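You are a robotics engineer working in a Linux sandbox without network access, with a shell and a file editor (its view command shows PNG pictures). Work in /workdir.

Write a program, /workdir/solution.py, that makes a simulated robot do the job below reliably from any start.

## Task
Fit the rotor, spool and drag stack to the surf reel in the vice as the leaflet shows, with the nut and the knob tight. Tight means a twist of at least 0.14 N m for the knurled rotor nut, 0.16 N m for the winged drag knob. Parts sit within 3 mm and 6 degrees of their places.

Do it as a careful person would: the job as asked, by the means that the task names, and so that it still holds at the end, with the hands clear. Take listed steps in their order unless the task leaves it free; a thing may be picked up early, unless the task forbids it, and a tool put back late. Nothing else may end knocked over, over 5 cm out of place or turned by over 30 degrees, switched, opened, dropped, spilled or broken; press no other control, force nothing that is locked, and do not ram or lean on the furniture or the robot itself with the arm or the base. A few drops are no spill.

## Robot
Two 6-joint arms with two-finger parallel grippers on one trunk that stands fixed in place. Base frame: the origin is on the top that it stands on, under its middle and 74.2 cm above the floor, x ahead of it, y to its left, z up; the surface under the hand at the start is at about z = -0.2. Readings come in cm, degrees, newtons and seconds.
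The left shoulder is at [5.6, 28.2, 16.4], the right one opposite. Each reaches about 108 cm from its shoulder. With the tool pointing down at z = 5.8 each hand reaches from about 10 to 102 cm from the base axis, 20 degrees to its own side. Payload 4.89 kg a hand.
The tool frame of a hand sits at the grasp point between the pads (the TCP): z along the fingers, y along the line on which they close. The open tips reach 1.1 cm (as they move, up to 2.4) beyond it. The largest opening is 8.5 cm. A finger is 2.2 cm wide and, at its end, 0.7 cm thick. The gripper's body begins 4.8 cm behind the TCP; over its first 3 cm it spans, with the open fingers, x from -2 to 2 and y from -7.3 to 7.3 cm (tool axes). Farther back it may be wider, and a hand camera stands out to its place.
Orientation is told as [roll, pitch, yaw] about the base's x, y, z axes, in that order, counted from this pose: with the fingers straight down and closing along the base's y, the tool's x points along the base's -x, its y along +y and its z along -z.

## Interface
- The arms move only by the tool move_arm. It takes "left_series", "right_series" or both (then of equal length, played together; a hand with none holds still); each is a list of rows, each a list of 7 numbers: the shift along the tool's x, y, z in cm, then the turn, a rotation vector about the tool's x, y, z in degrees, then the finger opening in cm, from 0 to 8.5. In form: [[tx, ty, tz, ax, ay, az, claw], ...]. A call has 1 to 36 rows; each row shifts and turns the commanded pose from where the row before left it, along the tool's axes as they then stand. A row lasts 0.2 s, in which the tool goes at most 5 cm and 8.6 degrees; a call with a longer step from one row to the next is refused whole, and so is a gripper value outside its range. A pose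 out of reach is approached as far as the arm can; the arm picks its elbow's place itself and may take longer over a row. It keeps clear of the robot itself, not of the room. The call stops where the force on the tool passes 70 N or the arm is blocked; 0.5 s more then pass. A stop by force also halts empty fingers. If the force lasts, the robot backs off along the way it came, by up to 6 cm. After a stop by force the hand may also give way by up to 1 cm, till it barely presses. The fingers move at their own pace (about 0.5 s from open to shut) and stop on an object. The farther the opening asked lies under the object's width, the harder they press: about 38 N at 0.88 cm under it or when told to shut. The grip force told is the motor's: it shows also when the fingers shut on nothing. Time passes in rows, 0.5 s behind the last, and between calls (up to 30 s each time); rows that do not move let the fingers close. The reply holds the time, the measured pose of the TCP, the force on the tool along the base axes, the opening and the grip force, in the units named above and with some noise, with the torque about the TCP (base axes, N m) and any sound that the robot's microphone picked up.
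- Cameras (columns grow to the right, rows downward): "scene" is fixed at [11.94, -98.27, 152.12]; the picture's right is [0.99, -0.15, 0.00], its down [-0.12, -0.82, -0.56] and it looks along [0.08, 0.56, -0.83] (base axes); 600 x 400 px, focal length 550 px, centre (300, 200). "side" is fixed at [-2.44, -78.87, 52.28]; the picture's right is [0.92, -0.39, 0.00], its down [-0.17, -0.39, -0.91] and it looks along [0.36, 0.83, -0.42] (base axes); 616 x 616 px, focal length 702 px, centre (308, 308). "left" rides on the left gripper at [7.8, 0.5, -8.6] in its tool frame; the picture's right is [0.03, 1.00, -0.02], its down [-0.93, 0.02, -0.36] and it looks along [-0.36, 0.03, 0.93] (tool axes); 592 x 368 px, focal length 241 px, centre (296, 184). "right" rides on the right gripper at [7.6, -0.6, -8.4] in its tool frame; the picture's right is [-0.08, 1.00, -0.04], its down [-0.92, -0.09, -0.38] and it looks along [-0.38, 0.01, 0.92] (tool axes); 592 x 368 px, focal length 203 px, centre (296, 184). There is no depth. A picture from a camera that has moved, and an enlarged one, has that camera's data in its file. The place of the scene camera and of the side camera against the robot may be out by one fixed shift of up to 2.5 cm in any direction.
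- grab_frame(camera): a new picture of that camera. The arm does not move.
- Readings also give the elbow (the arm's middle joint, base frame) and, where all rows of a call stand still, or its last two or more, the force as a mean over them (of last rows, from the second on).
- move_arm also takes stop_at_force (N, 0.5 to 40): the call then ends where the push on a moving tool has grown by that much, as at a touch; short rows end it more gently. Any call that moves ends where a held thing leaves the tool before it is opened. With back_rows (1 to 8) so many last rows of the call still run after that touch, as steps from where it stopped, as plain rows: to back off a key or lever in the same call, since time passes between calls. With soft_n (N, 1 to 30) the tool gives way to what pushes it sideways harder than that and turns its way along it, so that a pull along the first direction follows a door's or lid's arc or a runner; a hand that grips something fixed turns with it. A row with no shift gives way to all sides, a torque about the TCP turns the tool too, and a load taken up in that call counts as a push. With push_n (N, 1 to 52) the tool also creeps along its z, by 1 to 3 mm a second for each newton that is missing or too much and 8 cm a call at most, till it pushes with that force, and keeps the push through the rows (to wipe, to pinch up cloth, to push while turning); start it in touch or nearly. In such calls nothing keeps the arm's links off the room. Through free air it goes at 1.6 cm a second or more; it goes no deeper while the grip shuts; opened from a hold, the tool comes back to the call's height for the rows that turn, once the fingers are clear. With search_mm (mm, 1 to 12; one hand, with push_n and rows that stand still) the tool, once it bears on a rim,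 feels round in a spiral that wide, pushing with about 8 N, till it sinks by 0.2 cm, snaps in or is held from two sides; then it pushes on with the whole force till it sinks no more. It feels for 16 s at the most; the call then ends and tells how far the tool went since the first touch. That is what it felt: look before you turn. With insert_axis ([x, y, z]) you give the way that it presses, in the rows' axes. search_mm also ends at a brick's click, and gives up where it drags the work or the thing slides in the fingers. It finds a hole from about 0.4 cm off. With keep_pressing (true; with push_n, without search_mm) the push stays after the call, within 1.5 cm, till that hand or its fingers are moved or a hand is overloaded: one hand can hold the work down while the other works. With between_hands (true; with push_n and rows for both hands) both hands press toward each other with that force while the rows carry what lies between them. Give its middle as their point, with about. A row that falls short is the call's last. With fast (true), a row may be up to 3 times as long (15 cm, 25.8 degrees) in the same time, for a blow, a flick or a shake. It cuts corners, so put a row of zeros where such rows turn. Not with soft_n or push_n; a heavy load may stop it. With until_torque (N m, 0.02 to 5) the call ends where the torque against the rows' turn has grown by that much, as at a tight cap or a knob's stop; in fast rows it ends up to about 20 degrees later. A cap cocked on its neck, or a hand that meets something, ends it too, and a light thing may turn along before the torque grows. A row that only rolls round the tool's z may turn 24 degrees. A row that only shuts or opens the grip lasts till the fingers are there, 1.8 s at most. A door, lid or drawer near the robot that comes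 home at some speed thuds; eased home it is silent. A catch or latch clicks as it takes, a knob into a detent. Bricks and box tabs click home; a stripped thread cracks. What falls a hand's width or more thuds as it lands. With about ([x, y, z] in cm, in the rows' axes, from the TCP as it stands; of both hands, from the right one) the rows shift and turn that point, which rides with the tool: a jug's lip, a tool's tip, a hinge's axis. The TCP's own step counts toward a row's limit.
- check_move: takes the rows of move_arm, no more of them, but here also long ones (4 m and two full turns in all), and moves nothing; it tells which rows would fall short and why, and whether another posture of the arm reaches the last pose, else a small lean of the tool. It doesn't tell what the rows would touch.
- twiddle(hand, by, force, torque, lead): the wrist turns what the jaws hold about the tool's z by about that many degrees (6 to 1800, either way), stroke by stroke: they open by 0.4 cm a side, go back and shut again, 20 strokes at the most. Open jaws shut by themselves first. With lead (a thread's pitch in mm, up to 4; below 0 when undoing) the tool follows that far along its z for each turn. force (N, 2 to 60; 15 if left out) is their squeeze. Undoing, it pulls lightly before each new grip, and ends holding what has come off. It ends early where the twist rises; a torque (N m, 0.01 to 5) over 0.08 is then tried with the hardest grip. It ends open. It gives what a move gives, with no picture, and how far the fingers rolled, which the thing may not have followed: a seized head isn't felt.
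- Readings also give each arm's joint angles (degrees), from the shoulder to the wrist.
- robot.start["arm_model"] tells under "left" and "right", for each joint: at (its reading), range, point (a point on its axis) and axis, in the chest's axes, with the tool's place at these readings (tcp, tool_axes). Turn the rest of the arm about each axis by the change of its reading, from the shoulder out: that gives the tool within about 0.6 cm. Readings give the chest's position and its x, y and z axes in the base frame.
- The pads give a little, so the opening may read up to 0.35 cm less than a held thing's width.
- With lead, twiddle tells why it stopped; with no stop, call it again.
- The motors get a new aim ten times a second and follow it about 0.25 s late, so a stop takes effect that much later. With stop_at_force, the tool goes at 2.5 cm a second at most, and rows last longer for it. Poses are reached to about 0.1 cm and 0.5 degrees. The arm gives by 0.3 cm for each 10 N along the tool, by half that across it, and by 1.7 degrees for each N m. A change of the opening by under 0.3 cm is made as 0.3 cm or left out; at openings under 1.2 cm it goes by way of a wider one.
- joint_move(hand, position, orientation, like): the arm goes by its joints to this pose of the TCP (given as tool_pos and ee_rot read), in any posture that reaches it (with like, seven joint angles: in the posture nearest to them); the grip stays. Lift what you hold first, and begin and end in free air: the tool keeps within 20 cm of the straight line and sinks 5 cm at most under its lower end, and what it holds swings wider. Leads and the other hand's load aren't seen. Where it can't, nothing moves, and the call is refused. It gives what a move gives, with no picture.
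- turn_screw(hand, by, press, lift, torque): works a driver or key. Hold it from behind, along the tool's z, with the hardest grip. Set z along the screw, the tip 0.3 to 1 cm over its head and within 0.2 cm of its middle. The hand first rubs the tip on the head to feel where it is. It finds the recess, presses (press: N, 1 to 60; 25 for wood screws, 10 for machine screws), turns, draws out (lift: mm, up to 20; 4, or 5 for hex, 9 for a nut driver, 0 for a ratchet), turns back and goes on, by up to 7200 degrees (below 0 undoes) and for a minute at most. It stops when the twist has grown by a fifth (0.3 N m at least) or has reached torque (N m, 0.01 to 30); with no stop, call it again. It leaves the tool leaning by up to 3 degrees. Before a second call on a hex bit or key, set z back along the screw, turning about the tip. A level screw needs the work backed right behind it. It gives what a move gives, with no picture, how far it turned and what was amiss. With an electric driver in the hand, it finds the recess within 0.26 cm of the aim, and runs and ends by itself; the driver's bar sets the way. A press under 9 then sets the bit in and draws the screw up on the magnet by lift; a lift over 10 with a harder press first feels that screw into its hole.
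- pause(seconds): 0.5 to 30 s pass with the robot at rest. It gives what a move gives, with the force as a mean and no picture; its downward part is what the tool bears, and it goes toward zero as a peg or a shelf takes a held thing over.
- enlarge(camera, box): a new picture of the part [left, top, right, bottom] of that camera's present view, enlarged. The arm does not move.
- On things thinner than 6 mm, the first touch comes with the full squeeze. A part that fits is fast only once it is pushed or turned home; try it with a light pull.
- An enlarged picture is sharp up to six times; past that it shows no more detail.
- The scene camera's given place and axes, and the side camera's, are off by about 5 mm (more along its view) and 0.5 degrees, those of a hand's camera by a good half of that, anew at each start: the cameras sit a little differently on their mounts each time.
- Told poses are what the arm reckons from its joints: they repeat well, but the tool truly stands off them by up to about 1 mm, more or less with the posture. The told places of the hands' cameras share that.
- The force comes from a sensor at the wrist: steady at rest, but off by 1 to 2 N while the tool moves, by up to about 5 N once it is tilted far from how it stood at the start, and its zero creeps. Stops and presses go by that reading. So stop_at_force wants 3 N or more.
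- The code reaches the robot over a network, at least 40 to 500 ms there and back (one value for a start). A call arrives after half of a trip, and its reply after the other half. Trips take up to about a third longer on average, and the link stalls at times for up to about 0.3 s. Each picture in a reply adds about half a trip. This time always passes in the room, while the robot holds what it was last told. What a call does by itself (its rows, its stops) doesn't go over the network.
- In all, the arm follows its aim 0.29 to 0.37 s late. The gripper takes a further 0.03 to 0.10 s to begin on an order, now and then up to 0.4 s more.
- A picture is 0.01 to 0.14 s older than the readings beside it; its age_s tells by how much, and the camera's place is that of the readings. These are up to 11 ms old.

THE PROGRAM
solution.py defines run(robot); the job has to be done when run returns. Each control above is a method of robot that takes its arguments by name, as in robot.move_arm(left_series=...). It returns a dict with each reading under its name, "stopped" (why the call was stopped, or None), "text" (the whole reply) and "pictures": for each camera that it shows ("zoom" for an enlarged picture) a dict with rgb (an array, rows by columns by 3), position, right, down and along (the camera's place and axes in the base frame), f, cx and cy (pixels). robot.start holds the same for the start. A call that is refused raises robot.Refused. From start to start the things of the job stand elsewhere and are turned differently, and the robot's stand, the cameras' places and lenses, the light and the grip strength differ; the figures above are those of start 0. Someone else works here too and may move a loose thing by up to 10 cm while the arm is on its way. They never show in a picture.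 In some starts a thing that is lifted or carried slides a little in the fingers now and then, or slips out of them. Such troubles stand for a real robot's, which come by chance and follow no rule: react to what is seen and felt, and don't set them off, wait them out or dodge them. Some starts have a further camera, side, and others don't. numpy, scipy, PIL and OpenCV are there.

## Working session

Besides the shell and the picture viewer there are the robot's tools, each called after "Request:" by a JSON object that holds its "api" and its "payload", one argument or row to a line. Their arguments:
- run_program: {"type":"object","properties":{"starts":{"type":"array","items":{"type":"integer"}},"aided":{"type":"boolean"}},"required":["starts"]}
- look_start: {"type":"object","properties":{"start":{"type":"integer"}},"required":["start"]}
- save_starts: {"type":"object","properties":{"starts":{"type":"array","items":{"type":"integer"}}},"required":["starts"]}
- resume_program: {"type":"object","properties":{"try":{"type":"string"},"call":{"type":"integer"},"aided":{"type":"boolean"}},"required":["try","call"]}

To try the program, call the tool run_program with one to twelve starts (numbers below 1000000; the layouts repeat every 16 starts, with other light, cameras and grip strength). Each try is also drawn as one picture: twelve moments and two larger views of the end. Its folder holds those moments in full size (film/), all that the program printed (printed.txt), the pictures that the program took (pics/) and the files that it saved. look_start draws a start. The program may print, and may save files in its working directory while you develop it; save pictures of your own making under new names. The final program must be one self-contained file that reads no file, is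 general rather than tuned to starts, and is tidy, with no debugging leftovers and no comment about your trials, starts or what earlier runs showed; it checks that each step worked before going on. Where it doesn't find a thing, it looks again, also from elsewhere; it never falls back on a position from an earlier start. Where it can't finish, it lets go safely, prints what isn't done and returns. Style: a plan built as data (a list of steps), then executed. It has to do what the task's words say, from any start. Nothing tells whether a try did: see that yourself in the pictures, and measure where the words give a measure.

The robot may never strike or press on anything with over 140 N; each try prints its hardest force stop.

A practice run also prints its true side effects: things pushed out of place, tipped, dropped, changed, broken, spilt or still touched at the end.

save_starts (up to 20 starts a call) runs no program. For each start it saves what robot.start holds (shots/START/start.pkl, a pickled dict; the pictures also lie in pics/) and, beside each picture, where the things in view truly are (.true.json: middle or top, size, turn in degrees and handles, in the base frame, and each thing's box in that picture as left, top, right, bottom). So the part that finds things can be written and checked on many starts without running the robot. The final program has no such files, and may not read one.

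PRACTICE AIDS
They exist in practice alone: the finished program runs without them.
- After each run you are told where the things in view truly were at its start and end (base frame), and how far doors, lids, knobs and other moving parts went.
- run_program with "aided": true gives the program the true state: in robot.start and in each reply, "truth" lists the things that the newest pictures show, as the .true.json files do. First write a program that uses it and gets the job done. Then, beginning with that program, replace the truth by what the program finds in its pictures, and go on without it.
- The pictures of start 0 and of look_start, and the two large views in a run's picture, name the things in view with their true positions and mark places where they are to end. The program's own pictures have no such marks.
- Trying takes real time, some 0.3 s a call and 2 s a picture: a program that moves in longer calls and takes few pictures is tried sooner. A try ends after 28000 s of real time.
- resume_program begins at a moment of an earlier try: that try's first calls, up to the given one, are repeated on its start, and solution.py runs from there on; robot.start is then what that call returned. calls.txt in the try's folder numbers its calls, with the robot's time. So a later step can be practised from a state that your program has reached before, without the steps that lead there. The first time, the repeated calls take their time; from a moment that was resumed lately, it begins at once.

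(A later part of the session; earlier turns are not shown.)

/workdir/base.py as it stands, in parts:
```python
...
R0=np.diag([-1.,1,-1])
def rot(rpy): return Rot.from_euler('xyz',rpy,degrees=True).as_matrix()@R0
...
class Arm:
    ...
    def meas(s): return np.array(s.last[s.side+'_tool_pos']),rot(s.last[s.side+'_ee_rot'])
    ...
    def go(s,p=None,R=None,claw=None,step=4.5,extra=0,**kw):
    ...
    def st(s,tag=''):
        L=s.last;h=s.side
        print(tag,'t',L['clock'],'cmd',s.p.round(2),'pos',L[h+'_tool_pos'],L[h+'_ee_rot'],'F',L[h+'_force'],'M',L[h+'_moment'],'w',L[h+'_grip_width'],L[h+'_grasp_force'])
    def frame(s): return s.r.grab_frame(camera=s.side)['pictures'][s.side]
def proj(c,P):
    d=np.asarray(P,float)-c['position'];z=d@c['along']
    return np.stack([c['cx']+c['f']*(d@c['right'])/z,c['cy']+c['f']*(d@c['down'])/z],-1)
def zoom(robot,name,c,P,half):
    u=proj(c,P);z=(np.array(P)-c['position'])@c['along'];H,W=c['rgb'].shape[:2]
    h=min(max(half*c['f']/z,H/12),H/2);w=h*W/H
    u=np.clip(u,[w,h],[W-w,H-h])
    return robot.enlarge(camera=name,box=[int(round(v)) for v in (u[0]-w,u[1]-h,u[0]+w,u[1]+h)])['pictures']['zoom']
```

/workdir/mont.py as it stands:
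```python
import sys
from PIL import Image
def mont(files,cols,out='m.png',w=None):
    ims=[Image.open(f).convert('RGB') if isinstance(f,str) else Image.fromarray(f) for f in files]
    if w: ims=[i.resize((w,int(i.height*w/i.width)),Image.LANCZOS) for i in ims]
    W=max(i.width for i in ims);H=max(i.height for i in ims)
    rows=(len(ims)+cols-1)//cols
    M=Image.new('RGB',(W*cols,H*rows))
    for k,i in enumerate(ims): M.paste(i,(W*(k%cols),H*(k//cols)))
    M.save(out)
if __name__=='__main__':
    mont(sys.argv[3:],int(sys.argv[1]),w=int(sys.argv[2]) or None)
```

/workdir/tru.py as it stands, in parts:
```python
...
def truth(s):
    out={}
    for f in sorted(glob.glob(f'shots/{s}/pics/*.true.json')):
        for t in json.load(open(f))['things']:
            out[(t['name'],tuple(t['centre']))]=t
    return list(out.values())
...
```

Request:
{"api": "run_program", "payload": {
  "starts": [4],
  "aided": true
}}

```text
start 4: the program ran to its end; ended at 54 s after 49 calls; force stops 0; side effects: none; picture: runs/005_start4/film.png
truly, at the start (base frame, cm): pinion bearing middle [25.7, -15.7, 0.9], turned 153.0 degrees; roller clutch middle [15.1, -2.7, 0.5], turned -168.0 degrees; clutch hood middle [47.2, -26.9, 0.6], turned 70.0 degrees; surf reel rotor middle [43.7, -15.7, 2.9], turned -74.0 degrees; click wheel middle [45.3, 0.2, 0.1], turned 178.0 degrees; surf reel spool middle [30.3, -33.8, 2.7], turned 97.0 degrees; carbon drag disc middle [24.0, 14.6, 1.4], turned 74.0 degrees; steel drag disc middle [24.4, 27.9, 1.4], turned 81.0 degrees; carbon drag disc middle [31.2, 21.1, 1.4], turned -91.0 degrees; bronze drag disc middle [24.2, 21.3, 1.4], turned -93.0 degrees; carbon drag disc middle [31.0, 14.3, 1.4], turned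 85.0 degrees; pressure plate middle [31.4, 27.9, 1.6], turned -82.0 degrees; knurled rotor nut middle [44.8, 5.8, 0.4], turned -128.0 degrees; winged drag knob middle [21.9, 0.7, 0.9], turned 31.0 degrees; leaflet middle [59.6, 2.8, 13.0], turned -92.0 degrees; white parts board middle [24.5, 21.3, 0.7], turned -92.0 degrees
truly, at the end (base frame, cm): pinion bearing middle [25.7, -15.7, 0.9], turned 153.0 degrees; roller clutch middle [15.1, -2.7, 0.5], turned -168.0 degrees; clutch hood middle [47.2, -26.9, 0.6], turned 70.0 degrees; surf reel rotor middle [43.7, -15.7, 2.9], turned -74.0 degrees; click wheel middle [45.3, 0.2, 0.1], turned 178.0 degrees; surf reel spool middle [30.3, -33.8, 2.7], turned 97.0 degrees; carbon drag disc middle [24.0, 14.6, 1.4], turned 74.0 degrees; steel drag disc middle [24.4, 27.9, 1.4], turned 81.0 degrees; carbon drag disc middle [31.2, 21.1, 1.4], turned -91.0 degrees; bronze drag disc middle [24.2, 21.3, 1.4], turned -93.0 degrees; carbon drag disc middle [31.0, 14.3, 1.4], turned 85.0 degrees; pressure plate middle [31.4, 27.9, 1.6], turned -82.0 degrees; knurled rotor nut middle [44.8, 5.8, 0.4], turned -128.0 degrees; winged drag knob middle [21.9, 0.7, 0.9], turned 31.0 degrees; white parts board middle [24.5, 21.3, 0.7], turned -92.0 degrees; white parts board middle [30.7, -25.5, 0.5], turned -96.0 degrees
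 'foot_top_z': [1.3, 1.5]}, {'name': 'carbon drag disc', 'centre': [31.2, 21.1, 1.4], 'size': [3.3, 3.3, 0.2], 'yaw': -91.0, 'tilt': 0, 'foot_top_z': [1.3, 1.5]}, {'name': 'bronze drag disc', 'centre': [24.2, 21.3, 1.4], 'size': [3.3, 3.3, 0.2], 'yaw': -93.0, 'tilt': 0, 'foot_top_z': [1.3, 1.5]}, {'name': 'carbon drag disc', 'centre': [31.0, 14.3, 1.4], 'size': [3.3, 3.3, 0.2], 'yaw': 85.0, 'tilt': 0, 'foot_top_z': [1.3, 1.5]}, {'name': 'pressure plate', 'centre': [31.4, 27.9, 1.6], 'size': [3.3, 3.3, 0.6], 'yaw': -82.0, 'tilt': 0, 'foot_top_z': [1.3, 1.9]}, {'name': 'knurled rotor nut', 'centre': [44.8, 5.8, 0.4], 'size': [2.2, 2.2, 1.4], 'yaw': -128.0, 'tilt': 0, 'foot_top_z': [-0.3, 1.1]}, {'name': 'winged drag knob', 'centre': [21.9, 0.7, 0.9], 'size': [4.2, 4.2, 2.3], 'yaw': 31.0, 'tilt': 0, 'foot_top_z': [-0.3, 2.0]}, {'name': 'leaflet', 'centre': [59.6, 2.8, 13.0], 'size': [42.0, 19.3, 26.5], 'yaw': -92.0, 'tilt': 0, 'foot_top_z': [-0.3, 26.2]}, {'name': 'white parts board', 'centre': [24.5, 21.3, 0.7], 'size': [20.0, 20.3, 2.0], 'yaw': -92.0, 'tilt': 0, 'foot_top_z': [-0.3, 1.7]}]
rotor t 7.1 cmd [ 43.7 -15.7  11.9] pos [43.72, -15.7, 11.94] [0.0, 0.0, 0.1] F [0.0, -0.1, 0.1] M [0.02, -0.01, 0.03] w 8.51 0.1
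hood t 12.1 cmd [ 47.2 -26.9   8.6] pos [47.22, -26.83, 8.61] [0.0, 0.0, 0.1] F [0.1, -0.4, 0.6] M [0.05, -0.01, 0.02] w 8.51 0.0
spool t 17.7 cmd [ 30.3 -33.8   9.7] pos [30.25, -33.74, 9.69] [0.0, 0.0, 0.1] F [-0.5, -0.5, 0.5] M [0.09, -0.08, 0.02] w 8.51 0.0
bearing t 23.3 cmd [ 25.7 -15.7   5.9] pos [25.75, -15.65, 5.93] [0.0, 0.0, 0.1] F [-0.2, 0.1, 0.1] M [-0.02, -0.04, 0.01] w 8.51 0.1
clutch t 30.3 cmd [15.1 -2.7  5.5] pos [15.16, -2.61, 5.55] [0.3, 0.0, 90.0] F [0.1, 0.2, 0.2] M [-0.02, -0.02, 0.03] w 8.51 0.0
steel t 39.8 cmd [24.4 27.9  6.4] pos [24.32, 27.88, 6.43] [0.0, 0.1, 0.0] F [-0.1, 0.0, 0.2] M [0.01, -0.01, 0.0] w 8.51 0.0
plate t 44.8 cmd [31.4 27.9  6.6] pos [31.42, 27.92, 6.61] [0.0, 0.1, 0.0] F [0.8, 0.0, -0.3] M [0.0, 0.11, -0.01] w 8.51 0.0
bronze t 50.0 cmd [24.2 21.3  9.4] pos [24.19, 21.25, 9.41] [0.0, 0.1, 0.0] F [-0.6, -0.6, 0.0] M [0.1, -0.09, -0.01] w 8.51 0.0
STOP stopped in row 4 (left hand): the arm was blocked (forearm on something outside); the commanded pose is now the measured one
STOP stopped in row 2 (left hand): the arm was blocked; the commanded pose is now the measured one
knob t 54.2 cmd [23.81 15.53 27.92] pos [23.81, 15.53, 27.92] [0.7, 0.0, 0.2] F [0.2, 0.0, -0.1] M [0.0, 0.02, -0.01] w 8.51 0.1
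```

```bash
cd /workdir && ls runs/005_start4 runs/005_start4/film; python3 mont.py 3 0 $(ls runs/005_start4/pics/*zoom*.png | head -8) runs/005_start4/pics/011_left.png
```

```text
runs/005_start4:
calls.txt
film
film.png
pics
pics.pkl
printed.txt
solution.py

runs/005_start4/film:
00_0s.png
01_6s.png
02_12s.png
03_18s.png
04_23s.png
05_28s.png
06_28s.png
07_35s.png
08_42s.png
09_48s.png
10_53s.png
11_54s.pngTraceback (most recent call last):
  File "/workdir/mont.py", line 12, in <module>
    mont(sys.argv[3:],int(sys.argv[1]),w=int(sys.argv[2]) or None)
    ~~~~^^^^^^^^^^^^^^^^^^^^^^^^^^^^^^^^^^^^^^^^^^^^^^^^^^^^^^^^^^
  File "/workdir/mont.py", line 4, in mont
    ims=[Image.open(f).convert('RGB') if isinstance(f,str) else Image.fromarray(f) for f in files]
         ~~~~~~~~~~^^^
    fp = builtins.open(filename, "rb")
FileNotFoundError: [Errno 2] No such file or directory: 'runs/005_start4/pics/011_left.png'
```

View /workdir/m.png

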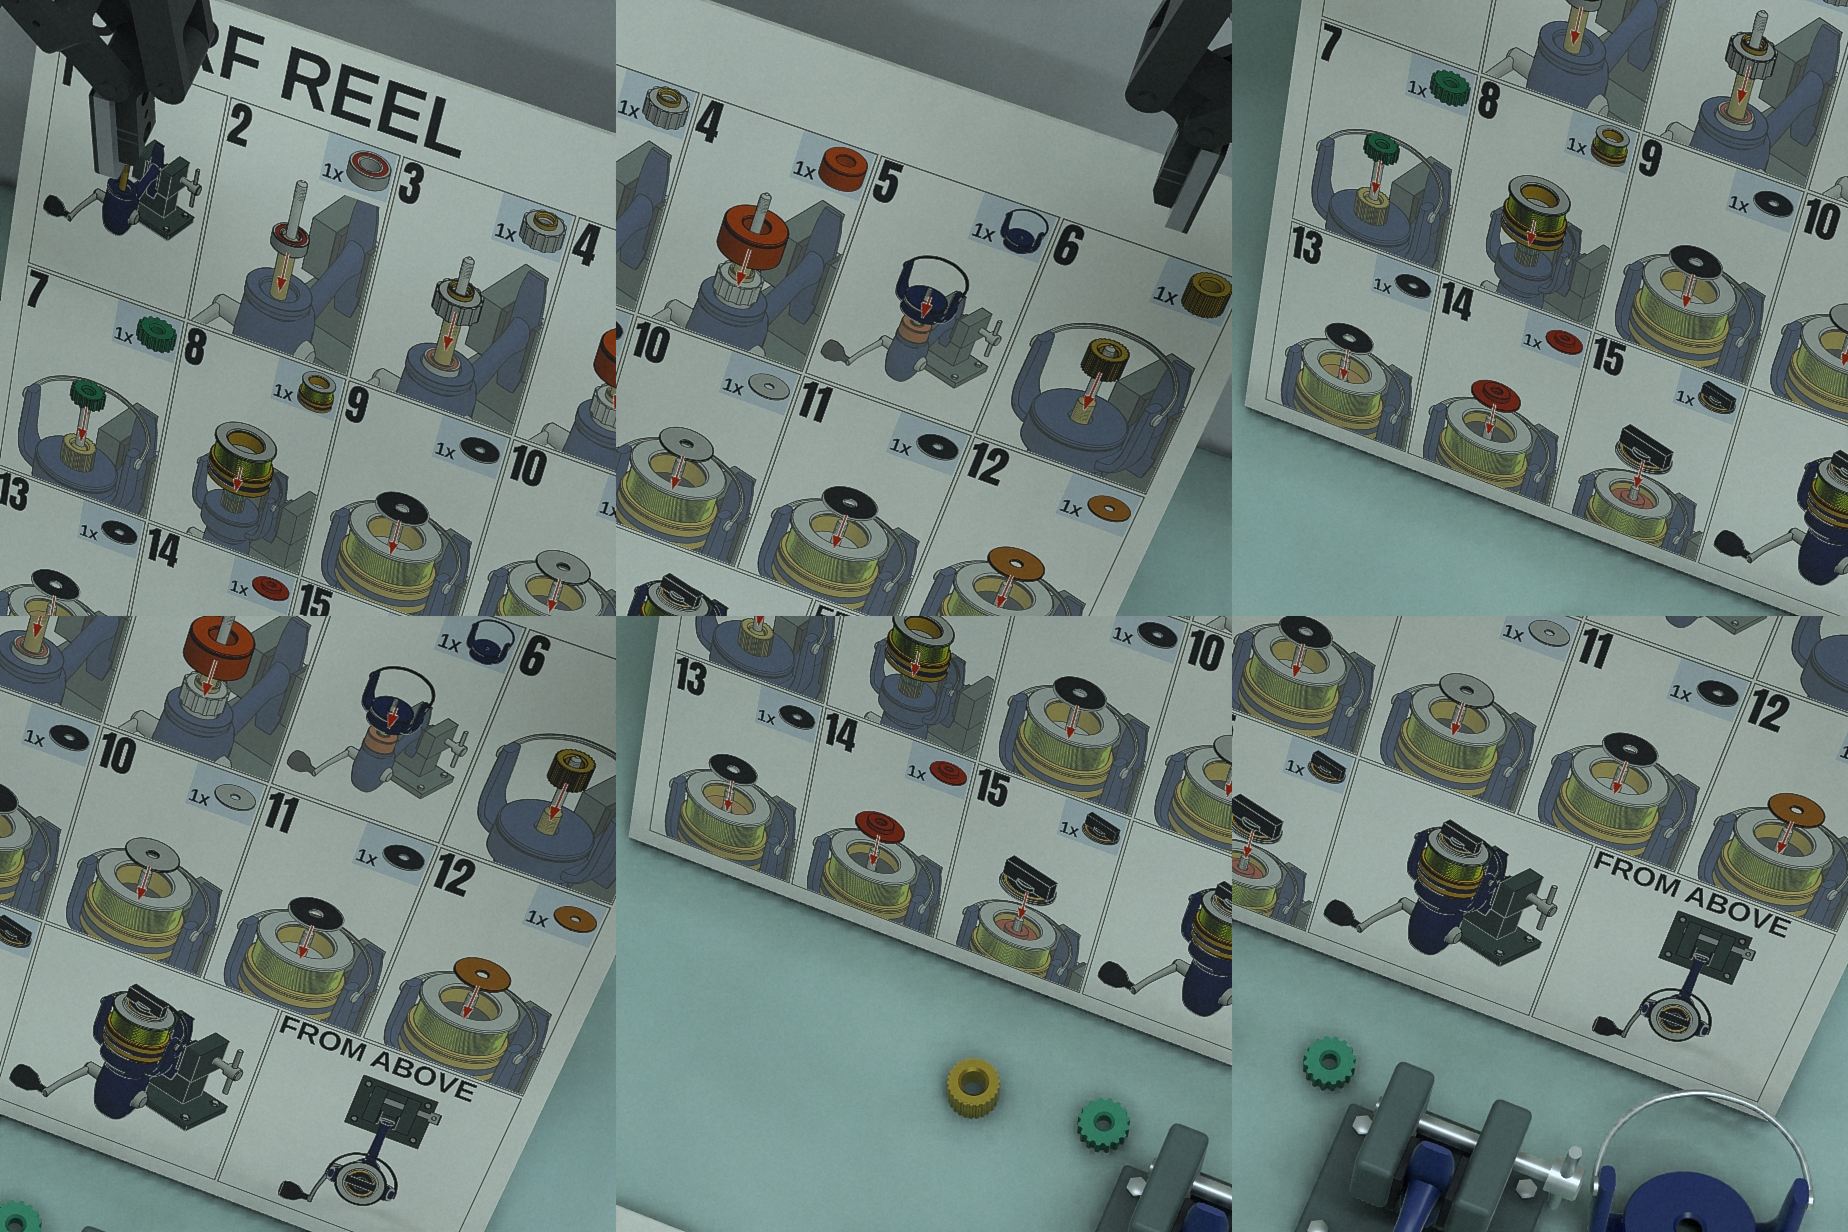

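View /workdir/runs/005_start4/film.png

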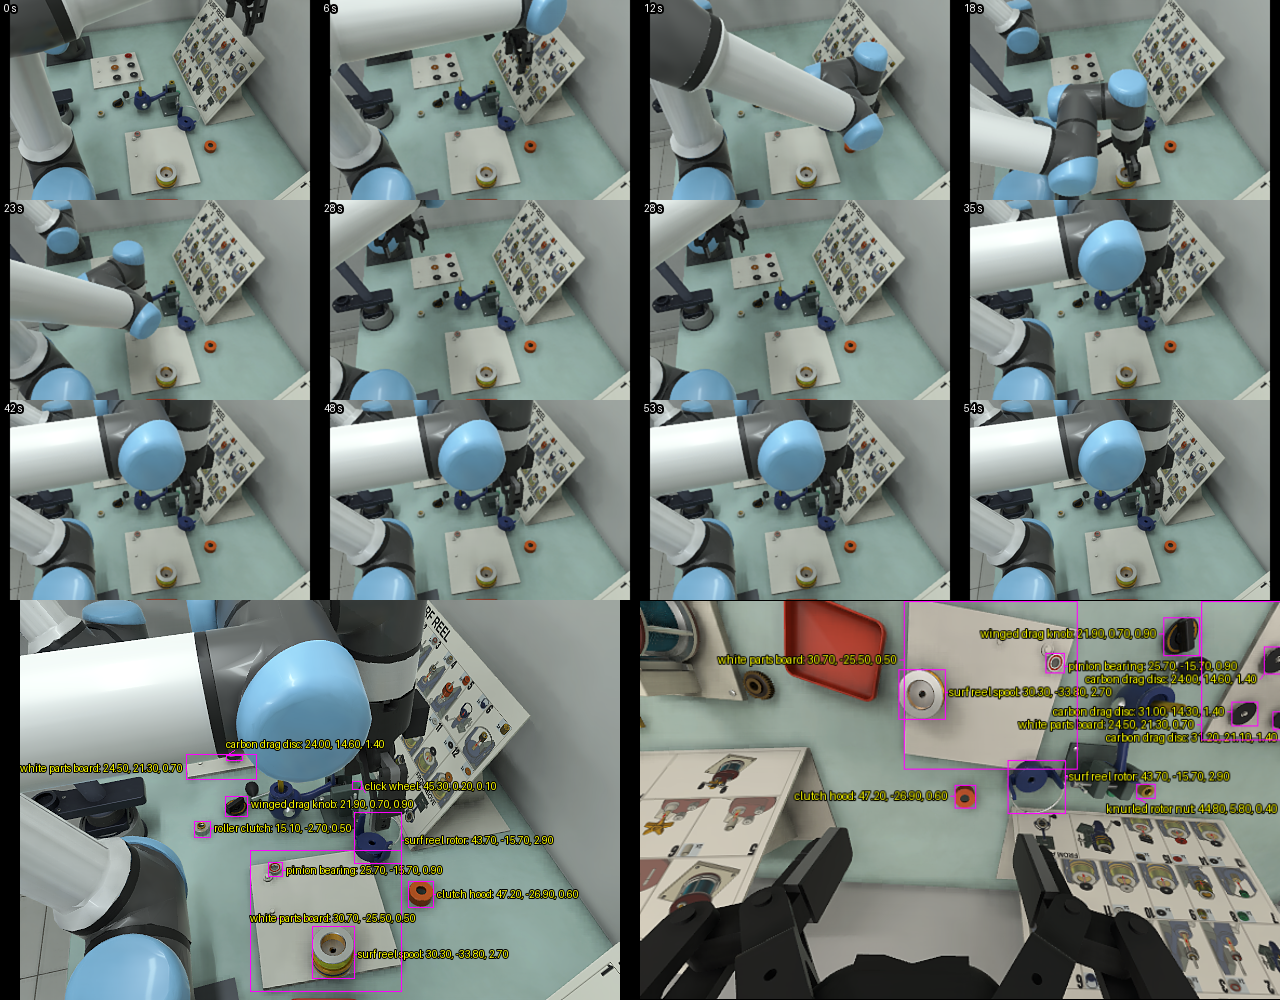

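```bash
cd /workdir && python3 mont.py 3 0 $(ls runs/005_start4/pics/*zoom*.png | head -8) $(ls runs/005_start4/pics/*left.png | sed -n 2p)
```

```text
(no output)
```

View /workdir/m.png

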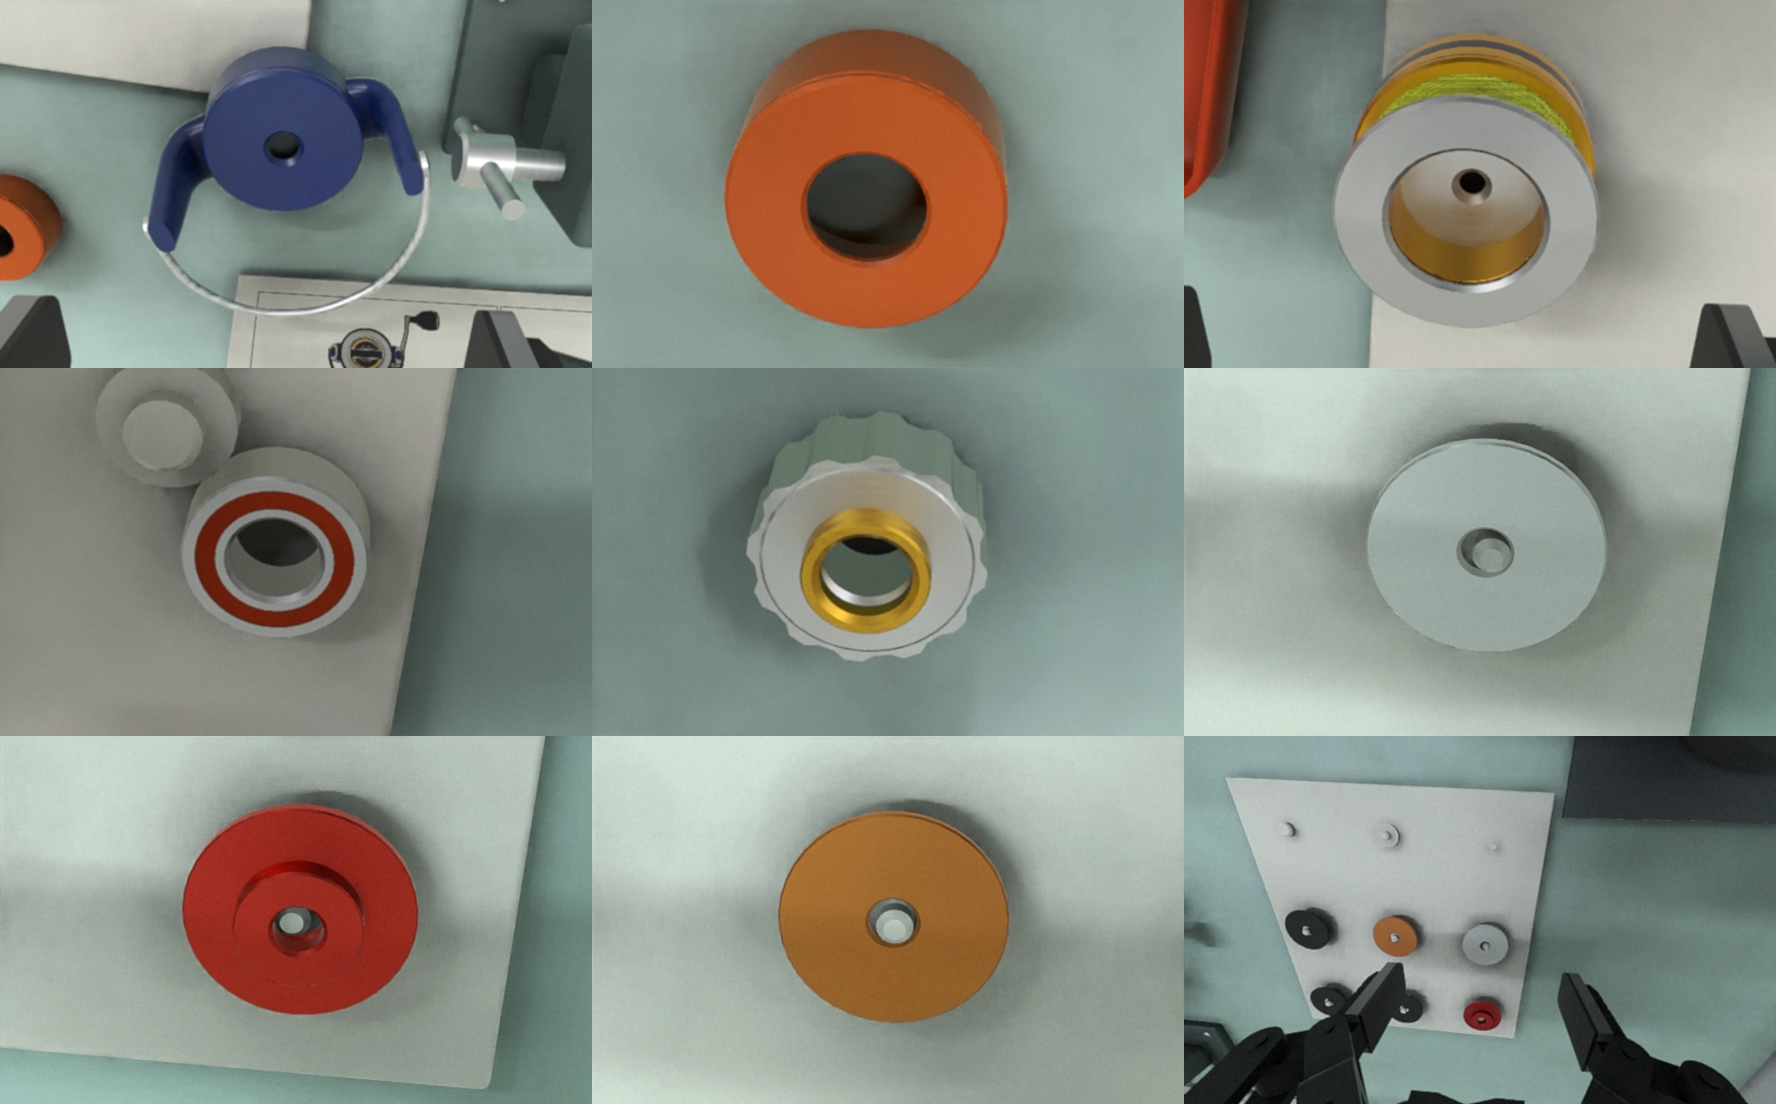

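```bash
cd /workdir && cat > kin0.py <<'E'
import numpy as np,pickle
from base import *
from scipy.optimize import least_squares
def fk(m,q,chest=np.array([0,0,16.4]),CA=np.eye(3)):
    T=np.eye(4);pts=[]
    for i in range(7):
        a=np.array(m['axis'][i]);p=np.array(m['point'][i])
        pts.append(T[:3,:3]@p+T[:3,3])
        R=Rot.from_rotvec(a*(q[i]-m['at'][i]),degrees=True).as_matrix()
        S=np.eye(4);S[:3,:3]=R;S[:3,3]=p-R@p;T=T@S
    return CA@(T[:3,:3]@m['tcp']+T[:3,3])+chest,CA@T[:3,:3]@np.array(m['tool_axes']).T,np.array(pts)@CA.T+chest
def ik(m,p,R,q0=None):
    q0=np.array(m['at'] if q0 is None else q0)
    def f(q):
        a,b,_=fk(m,q);return np.r_[a-p,Rot.from_matrix(b@R.T).as_rotvec(degrees=True),(q-q0)*1e-4]
    return least_squares(f,q0).x
if __name__=='__main__':
    s=pickle.load(open('shots/4/start.pkl','rb'))
    m=s['arm_model']['left']
    for p in ([23.8,15.5,27.9],[24.2,21.3,28],[24.4,27.9,28],[24.4,27.9,6],[24,14.6,1.4],[24,14.6,22],[32,-3,22],[22,1,1],[3,23,1],[6,11,1],[37,39,1]):
        q=ik(m,np.array(p),R0);print(p,q.round(0),fk(m,q)[2][3].round(1))
E
python3 kin0.py
cat > ortho.py <<'E'
import numpy as np,pickle,cv2,sys
from base import proj
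from mont import mont
def ortho(c,z=-0.3,x=(-30,110),y=(-70,110),s=3):
    X,Y=np.meshgrid(np.arange(x[1],x[0],-1/s),np.arange(y[1],y[0],-1/s),indexing='ij')
    P=np.stack([X,Y,X*0+z],-1);u=proj(c,P).astype(np.float32)
    u[((P-c['position'])@c['along'])<1]=-9
    o=cv2.remap(c['rgb'],u[...,0]-.5,u[...,1]-.5,cv2.INTER_LINEAR)
    for v in range(-60,111,20):
        cv2.line(o,(int((y[1]-v)*s),0),(int((y[1]-v)*s),2000),(255,255,0) if v==0 else (255,0,0),1)
        cv2.line(o,(0,int((x[1]-v)*s)),(2000,int((x[1]-v)*s)),(255,255,0) if v==0 else (255,0,0),1)
    return o
if __name__=='__main__':
    ims=[]
    for a in sys.argv[1:]:
        s,cam=a.split(':');ims.append(ortho(pickle.load(open(f'shots/{s}/start.pkl','rb'))['pictures'][cam]))
    mont(ims,3)
E
python3 ortho.py 4:side 0:scene 5:scene 9:side 25:scene 27:scene
```

```text
[23.8, 15.5, 27.9] [ 31. -28.  -0. 121.  92.  90.  31.] [-11.6  51.9  53.8]
[24.2, 21.3, 28] [ 20. -36.  -0. 124.  88.  90.  20.] [-17.9  49.8  50.7]
[24.4, 27.9, 28] [  2. -45.   0. 126.  82.  90.   2.] [-23.9  42.4  46.6]
[24.4, 27.9, 6] [  2. -34.  -0. 157. 123.  90.   2.] [-18.   42.2  51.5]
[24, 14.6, 1.4] [ 33.  -1.  -0. 149. 148.  90.  33.] [ 5.  41.8 58.9]
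[24, 14.6, 22] [ 33. -26.   0. 128. 103.  90.  33.] [-9.8 51.3 54.7]
[32, -3, 22] [ 45.   4.   0. 105. 109.  90.  45.] [ 7.7 39.3 58.8]
[22, 1, 1] [ 51.  14.  -0. 132. 146.  90.  51.] [11.8 33.8 57.7]
[3, 23, 1] [-37.  -5.   0. 216. 211.  90. -37.] [ 3.6 39.3 58.8]
[6, 11, 1] [ 64.  -3.   0. 152. 149.  90.  64.] [ 4.4 43.7 58.8]
[37, 39, 1] [-20.  -3.   0. 152. 149.  90. -20.] [ 4.4 40.7 58.9]
```

View /workdir/m.png

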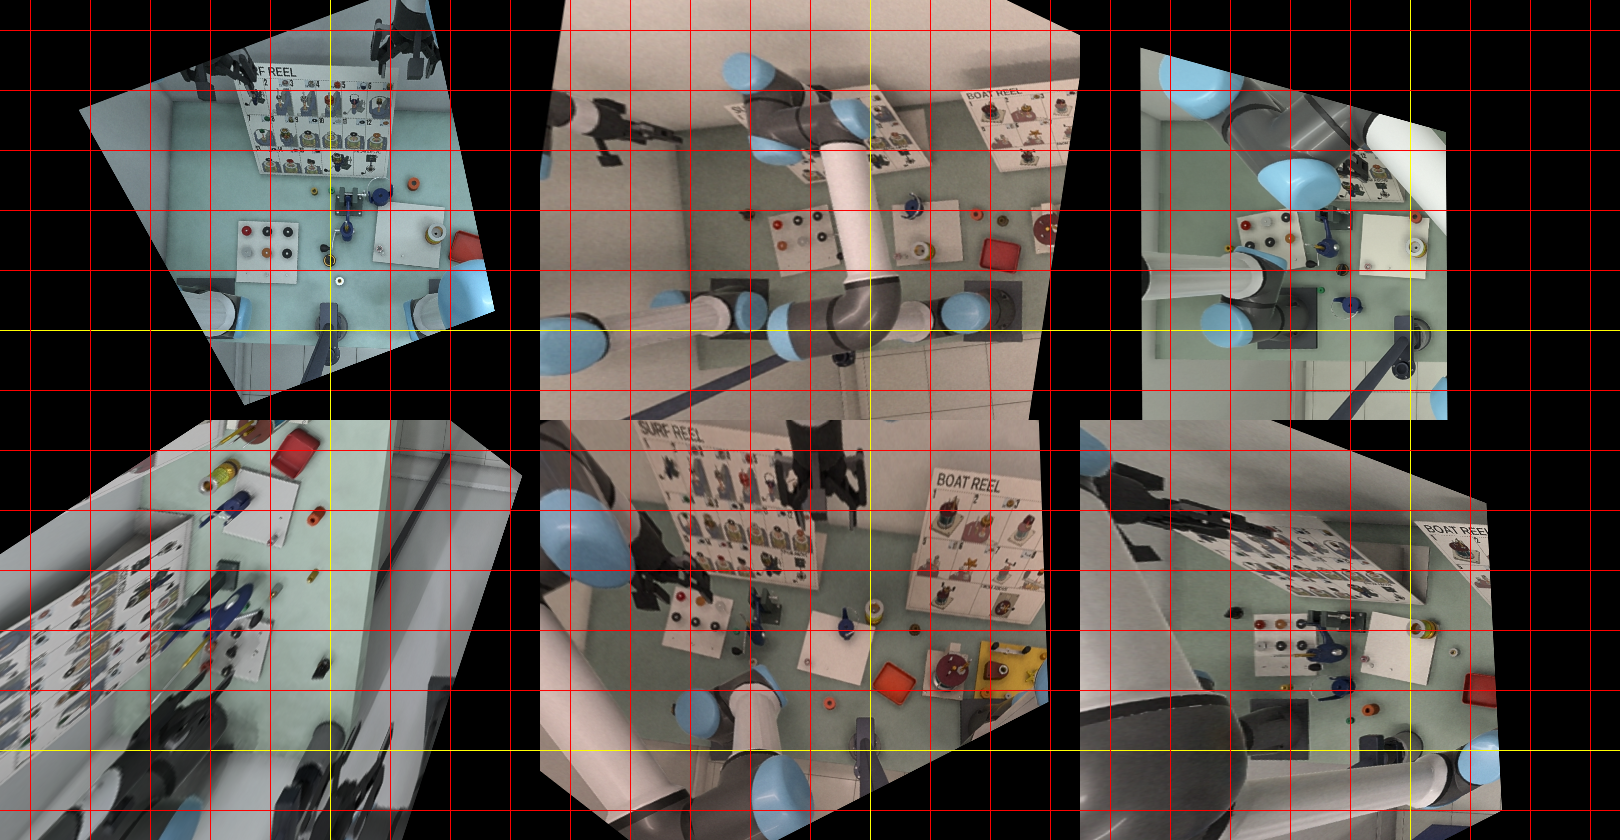

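```bash
cd /workdir
cat > e2.py <<'E'
def run(robot):
    T={t['name']:t for t in robot.start['truth']}
    L=Arm(robot,'left');a=Arm(robot,'right')
    pics=[]
    L.go([45,35,35])
    def snap(name,P,half):
        a.go(extra=2);a.st(name)
        c=a.frame();pics.append((name,c,zoom(robot,a.side,c,np.array(P,float),half),a.meas()))
    a.go([40,-18,32]);a.go([31,14.3,30])
    P=np.array([31,14.3,1.4])
    for yaw,h in ((0,5),(-60,5),(-120,5),(-120,14),(-60,14),(0,14),(60,14)):
        a.go(P+[0,0,h],rot([0,0,yaw]));snap('disc',P,2.2)
    a.go(P+[0,0,8],rot([0,0,0]))
    for r in ([0,20,0],[0,-20,0],[-20,0,0]):
        a.go(P+[0,0,8],rot(r));snap('disc',P,2.2)
    a.go([31,14.3,30],rot([0,0,0]))
    P=np.array([31,-5.5,17])
    for yaw in (-120,-60,0,60,120,180):
        a.go([31,-5.5,26],rot([0,0,yaw]));snap('shaft',P,3.5)
    a.go([31,-5.5,26],rot([0,0,90]))
    a.go([31,-12,24],rot([0,-40,90]))
    a.go([31,-14,17],rot([0,-45,90]));snap('profile',[31,-5.5,15],6)
    c=a.frame()
    for z in (19,15.5,12): pics.append(('prof',c,zoom(robot,a.side,c,np.array([31,-5.5,z]),2),a.meas()))
    pickle.dump(pics,open('pics.pkl','wb'))
E
cat base.py e2.py > solution.py
```

```text
(no output)
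```

Request:
{"api": "run_program", "payload": {
  "starts": [4],
  "aided": true
}}

```text
start 4: the program ran to its end; ended at 80 s after 79 calls; force stops 0; side effects: none; picture: runs/006_start4/film.png
truly, at the start (base frame, cm): pinion bearing middle [25.7, -15.7, 0.9], turned 153.0 degrees; roller clutch middle [15.1, -2.7, 0.5], turned -168.0 degrees; clutch hood middle [47.2, -26.9, 0.6], turned 70.0 degrees; surf reel rotor middle [43.7, -15.7, 2.9], turned -74.0 degrees; click wheel middle [45.3, 0.2, 0.1], turned 178.0 degrees; surf reel spool middle [30.3, -33.8, 2.7], turned 97.0 degrees; carbon drag disc middle [24.0, 14.6, 1.4], turned 74.0 degrees; steel drag disc middle [24.4, 27.9, 1.4], turned 81.0 degrees; carbon drag disc middle [31.2, 21.1, 1.4], turned -91.0 degrees; bronze drag disc middle [24.2, 21.3, 1.4], turned -93.0 degrees; carbon drag disc middle [31.0, 14.3, 1.4], turned 85.0 degrees; pressure plate middle [31.4, 27.9, 1.6], turned -82.0 degrees; knurled rotor nut middle [44.8, 5.8, 0.4], turned -128.0 degrees; winged drag knob middle [21.9, 0.7, 0.9], turned 31.0 degrees; leaflet middle [59.6, 2.8, 13.0], turned -92.0 degrees; white parts board middle [24.5, 21.3, 0.7], turned -92.0 degrees
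truly, at the end (base frame, cm): pinion bearing middle [25.7, -15.7, 0.9], turned 153.0 degrees; roller clutch middle [15.1, -2.7, 0.5], turned -168.0 degrees; clutch hood middle [47.2, -26.9, 0.6], turned 70.0 degrees; surf reel rotor middle [43.7, -15.7, 2.9], turned -74.0 degrees; click wheel middle [45.3, 0.2, 0.1], turned 178.0 degrees; surf reel spool middle [30.3, -33.8, 2.7], turned 97.0 degrees; carbon drag disc middle [24.0, 14.6, 1.4], turned 74.0 degrees; steel drag disc middle [24.4, 27.9, 1.4], turned 81.0 degrees; carbon drag disc middle [31.2, 21.1, 1.4], turned -91.0 degrees; bronze drag disc middle [24.2, 21.3, 1.4], turned -93.0 degrees; carbon drag disc middle [31.0, 14.3, 1.4], turned 85.0 degrees; pressure plate middle [31.4, 27.9, 1.6], turned -82.0 degrees; knurled rotor nut middle [44.8, 5.8, 0.4], turned -128.0 degrees; winged drag knob middle [21.9, 0.7, 0.9], turned 31.0 degrees; white parts board middle [30.7, -25.5, 0.5], turned -96.0 degrees; leaflet middle [59.6, 2.8, 13.0], turned -92.0 degrees
disc t 8.9 cmd [31.  14.3  6.4] pos [31.06, 14.33, 6.46] [0.1, -0.1, 0.1] F [0.0, 0.5, 0.3] M [-0.06, -0.01, 0.01] w 8.51 0.0
disc t 12.9 cmd [31.  14.3  6.4] pos [31.05, 14.33, 6.43] [0.0, 0.0, -60.1] F [-0.5, 0.0, 0.8] M [-0.02, -0.08, 0.02] w 8.51 0.0
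disc t 16.9 cmd [31.  14.3  6.4] pos [31.06, 14.32, 6.41] [-0.1, 0.1, -119.9] F [-0.5, 0.0, 0.5] M [0.0, -0.09, 0.02] w 8.51 0.1
disc t 19.7 cmd [31.  14.3 15.4] pos [31.03, 14.34, 15.45] [-0.1, 0.1, -119.9] F [-0.2, -0.4, -0.3] M [0.06, -0.04, 0.01] w 8.51 0.0
disc t 23.7 cmd [31.  14.3 15.4] pos [31.02, 14.33, 15.44] [0.0, 0.0, -60.2] F [-0.5, 0.0, -0.1] M [0.01, -0.08, -0.02] w 8.51 0.1
disc t 27.8 cmd [31.  14.3 15.4] pos [31.02, 14.32, 15.41] [0.0, -0.1, -0.2] F [-0.1, 0.6, -0.3] M [-0.06, -0.01, 0.0] w 8.51 0.0
disc t 31.8 cmd [31.  14.3 15.4] pos [31.01, 14.32, 15.45] [0.0, -0.1, 59.7] F [-0.3, 0.3, 0.0] M [-0.04, -0.06, 0.0] w 8.51 0.1
disc t 37.3 cmd [31.  14.3  9.4] pos [30.99, 14.36, 9.5] [0.1, 19.8, 0.1] F [-0.8, -0.3, -0.9] M [0.03, -0.04, -0.05] w 8.51 0.0
disc t 40.7 cmd [31.  14.3  9.4] pos [31.02, 14.37, 9.43] [0.0, -19.9, 0.1] F [-0.5, 0.0, 1.0] M [0.0, -0.06, 0.06] w 8.51 0.1
disc t 43.9 cmd [31.  14.3  9.4] pos [30.96, 14.36, 9.46] [-20.0, -0.1, 0.0] F [-1.0, 1.2, 0.7] M [-0.13, -0.13, 0.07] w 8.51 0.2
shaft t 51.1 cmd [31.  -5.5 26. ] pos [30.93, -5.45, 26.03] [-0.2, -0.2, -119.8] F [-0.1, 0.1, -0.4] M [-0.01, 0.0, 0.0] w 8.51 0.0
shaft t 55.1 cmd [31.  -5.5 26. ] pos [30.98, -5.47, 26.02] [0.0, 0.0, -60.0] F [-0.1, 0.6, -0.1] M [-0.08, 0.0, 0.0] w 8.51 0.1
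shaft t 59.2 cmd [31.  -5.5 26. ] pos [30.97, -5.46, 26.0] [0.0, -0.1, 0.0] F [-0.2, 0.2, -0.1] M [-0.02, -0.04, -0.01] w 8.51 0.1
shaft t 63.2 cmd [31.  -5.5 26. ] pos [30.96, -5.46, 25.99] [0.0, -0.1, 59.9] F [-0.4, 0.5, -0.1] M [-0.06, -0.05, 0.02] w 8.51 0.0
shaft t 67.4 cmd [31.  -5.5 26. ] pos [30.92, -5.45, 25.98] [-0.1, 0.0, 120.0] F [-0.4, 0.3, 0.4] M [-0.04, -0.06, 0.02] w 8.51 0.0
shaft t 71.4 cmd [31.  -5.5 26. ] pos [30.92, -5.44, 25.97] [0.0, 0.0, 179.9] F [-0.4, 0.1, -0.4] M [0.0, -0.05, 0.0] w 8.51 0.0
profile t 79.2 cmd [ 31. -14.  17.] pos [30.92, -13.94, 16.98] [0.1, -45.0, 89.9] F [-0.6, -2.2, 1.3] M [0.1, -0.07, -0.01] w 8.51 0.1
```

```bash
cd /workdir && python3 -c "
import pickle
from mont import mont
P=pickle.load(open('runs/006_start4/pics.pkl','rb'))
mont([P[0][2]['rgb'],P[10][2]['rgb'],P[12][2]['rgb'],P[15][2]['rgb'],P[15][1]['rgb'],P[16][1]['rgb'],P[17][2]['rgb'],P[18][2]['rgb'],P[19][2]['rgb']],3)
"
```

```text
(no output)
```

View /workdir/m.png

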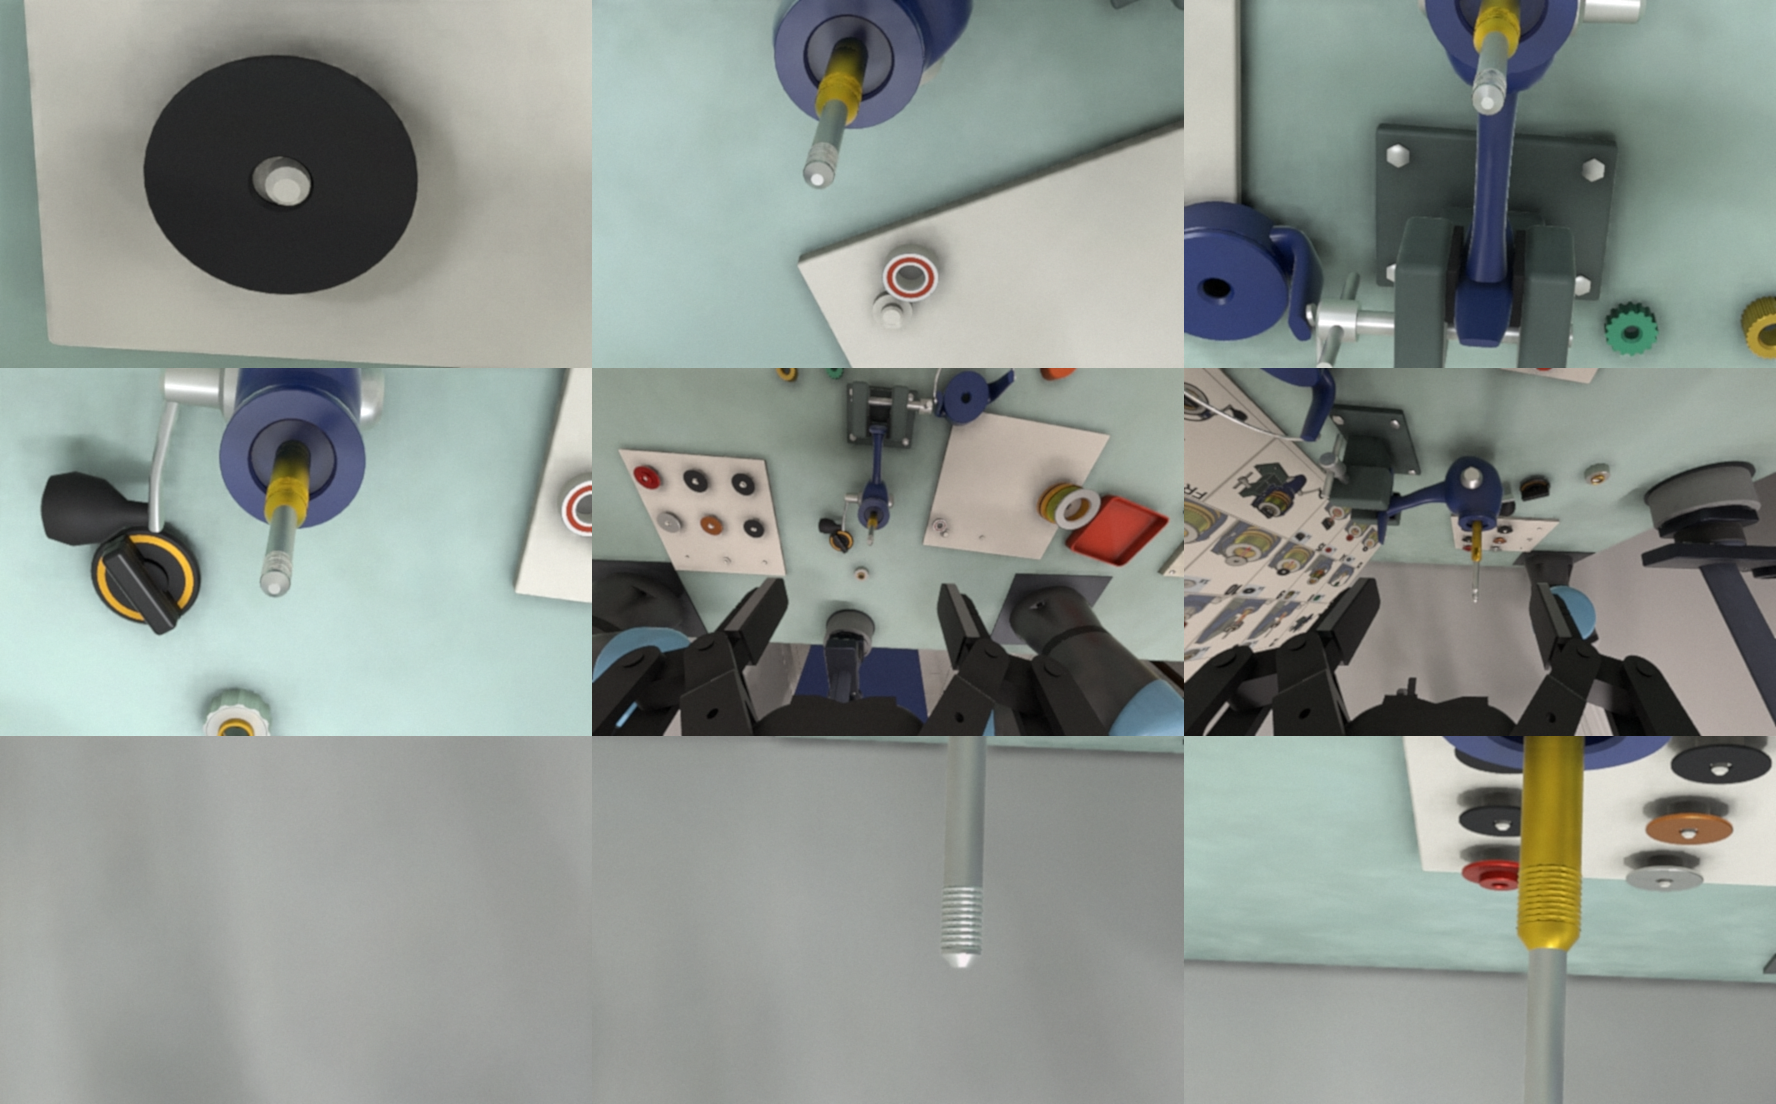

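```bash
cd /workdir && cat > cal0.py <<'E'
import pickle,cv2,numpy as np
from base import *
from scipy.optimize import least_squares
from scipy.ndimage import map_coordinates,gaussian_filter1d
def corr(c,x):
    A=np.stack([c['right'],c['down'],c['along']],1)
    B=A@Rot.from_rotvec(x[3:6],degrees=True).as_matrix()
    return dict(c,position=c['position']+A@x[:3],right=B[:,0],down=B[:,1],along=B[:,2])
def ring(C,r,n=90):
    a=np.arange(n)*2*np.pi/n
    return C+r*np.stack([np.cos(a),np.sin(a),0*a],1)
def edges(c,P,reach):
    u=proj(c,P);t=np.roll(u,-1,0)-np.roll(u,1,0);n=np.stack([t[:,1],-t[:,0]],1);n/=np.linalg.norm(n,axis=1)[:,None]
    s=np.arange(-reach,reach+.1,.5)
    q=u[:,None]+n[:,None]*s[None,:,None]-.5
    pr=np.stack([map_coordinates(c['rgb'][...,k].astype(float),[q[...,1],q[...,0]],order=1,mode='nearest') for k in range(3)],-1)
    g=np.linalg.norm(gaussian_filter1d(pr,2,axis=1,order=1),axis=2)
    return u+n*s[g.argmax(1)][:,None],n
if __name__=='__main__':
    P=pickle.load(open('runs/006_start4/pics.pkl','rb'))
    V=[p[2] for p in P if p[0]=='disc']
    for sel in (range(10),range(7),[0,2,3,5,7,8],[0,2,5,7]):
        x=np.r_[np.zeros(6),31,14.3,1.5,1.65]
        for reach in (40,10,5,5):
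            E=[]
            for i in sel:
                c=corr(V[i],x);Q=ring(x[6:9],x[9]);e,n=edges(c,Q,reach)
                far=((Q-x[6:9])*(c['position']-Q)).sum(1)<0
                E.append((V[i],e,n,far))
            def f(x):
                return np.concatenate([((proj(corr(c,x),ring(x[6:9],x[9]))-e)*n).sum(1)[far] for c,e,n,far in E])
            x=least_squares(f,x,loss='soft_l1').x
        print(x.round(3),np.median(abs(f(x))).round(2),f(x).std().round(2))
    for p in P[:10]:
        c=p[1];tp,R=p[3];print((R.T@(c['position']-tp)).round(3),(R.T@c['along']).round(4),(p[2]['position']-c['position']).round(2))
E
python3 cal0.py
```

```text
[ 2.6300e-01  2.7000e-02 -2.3800e-01 -2.4200e-01 -9.8000e-02 -3.1700e-01
  3.1049e+01  1.4308e+01  1.4840e+00  1.6490e+00] 0.5 0.7
[ -2.149 -27.622  50.306   0.694   6.806 -12.72   31.111  14.446 -55.808
   2.372] 2.18 2.49
[ 0.255  0.069 -0.211 -0.146 -0.091 -0.205 31.049 14.304  1.503  1.646] 0.5 0.67
[ 0.142  0.141 -0.19   0.102  0.248 -0.539 31.035 14.31   1.523  1.642] 0.01 0.11
[ 7.984  0.728 -8.233] [-0.484   0.0304  0.8745] [0. 0. 0.]
[ 7.979  0.689 -8.25 ] [-0.4836  0.0319  0.8748] [0. 0. 0.]
[ 7.984  0.686 -8.237] [-0.4844  0.0299  0.8743] [0. 0. 0.]
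[ 7.958  0.701 -8.217] [-0.4842  0.0302  0.8744] [0. 0. 0.]
[ 7.982  0.711 -8.22 ] [-0.4839  0.0309  0.8745] [0. 0. 0.]
[ 7.948  0.682 -8.234] [-0.4844  0.0322  0.8742] [0.   0.   0.01]
[ 7.946  0.699 -8.194] [-0.4856  0.0308  0.8737] [0. 0. 0.]
[ 7.951  0.663 -8.243] [-0.4844  0.0311  0.8744] [0. 0. 0.]
[ 7.944  0.678 -8.225] [-0.4844  0.0306  0.8743] [0. 0. 0.]
[ 7.947  0.672 -8.241] [-0.4857  0.0313  0.8735] [0.   0.   0.01]
```

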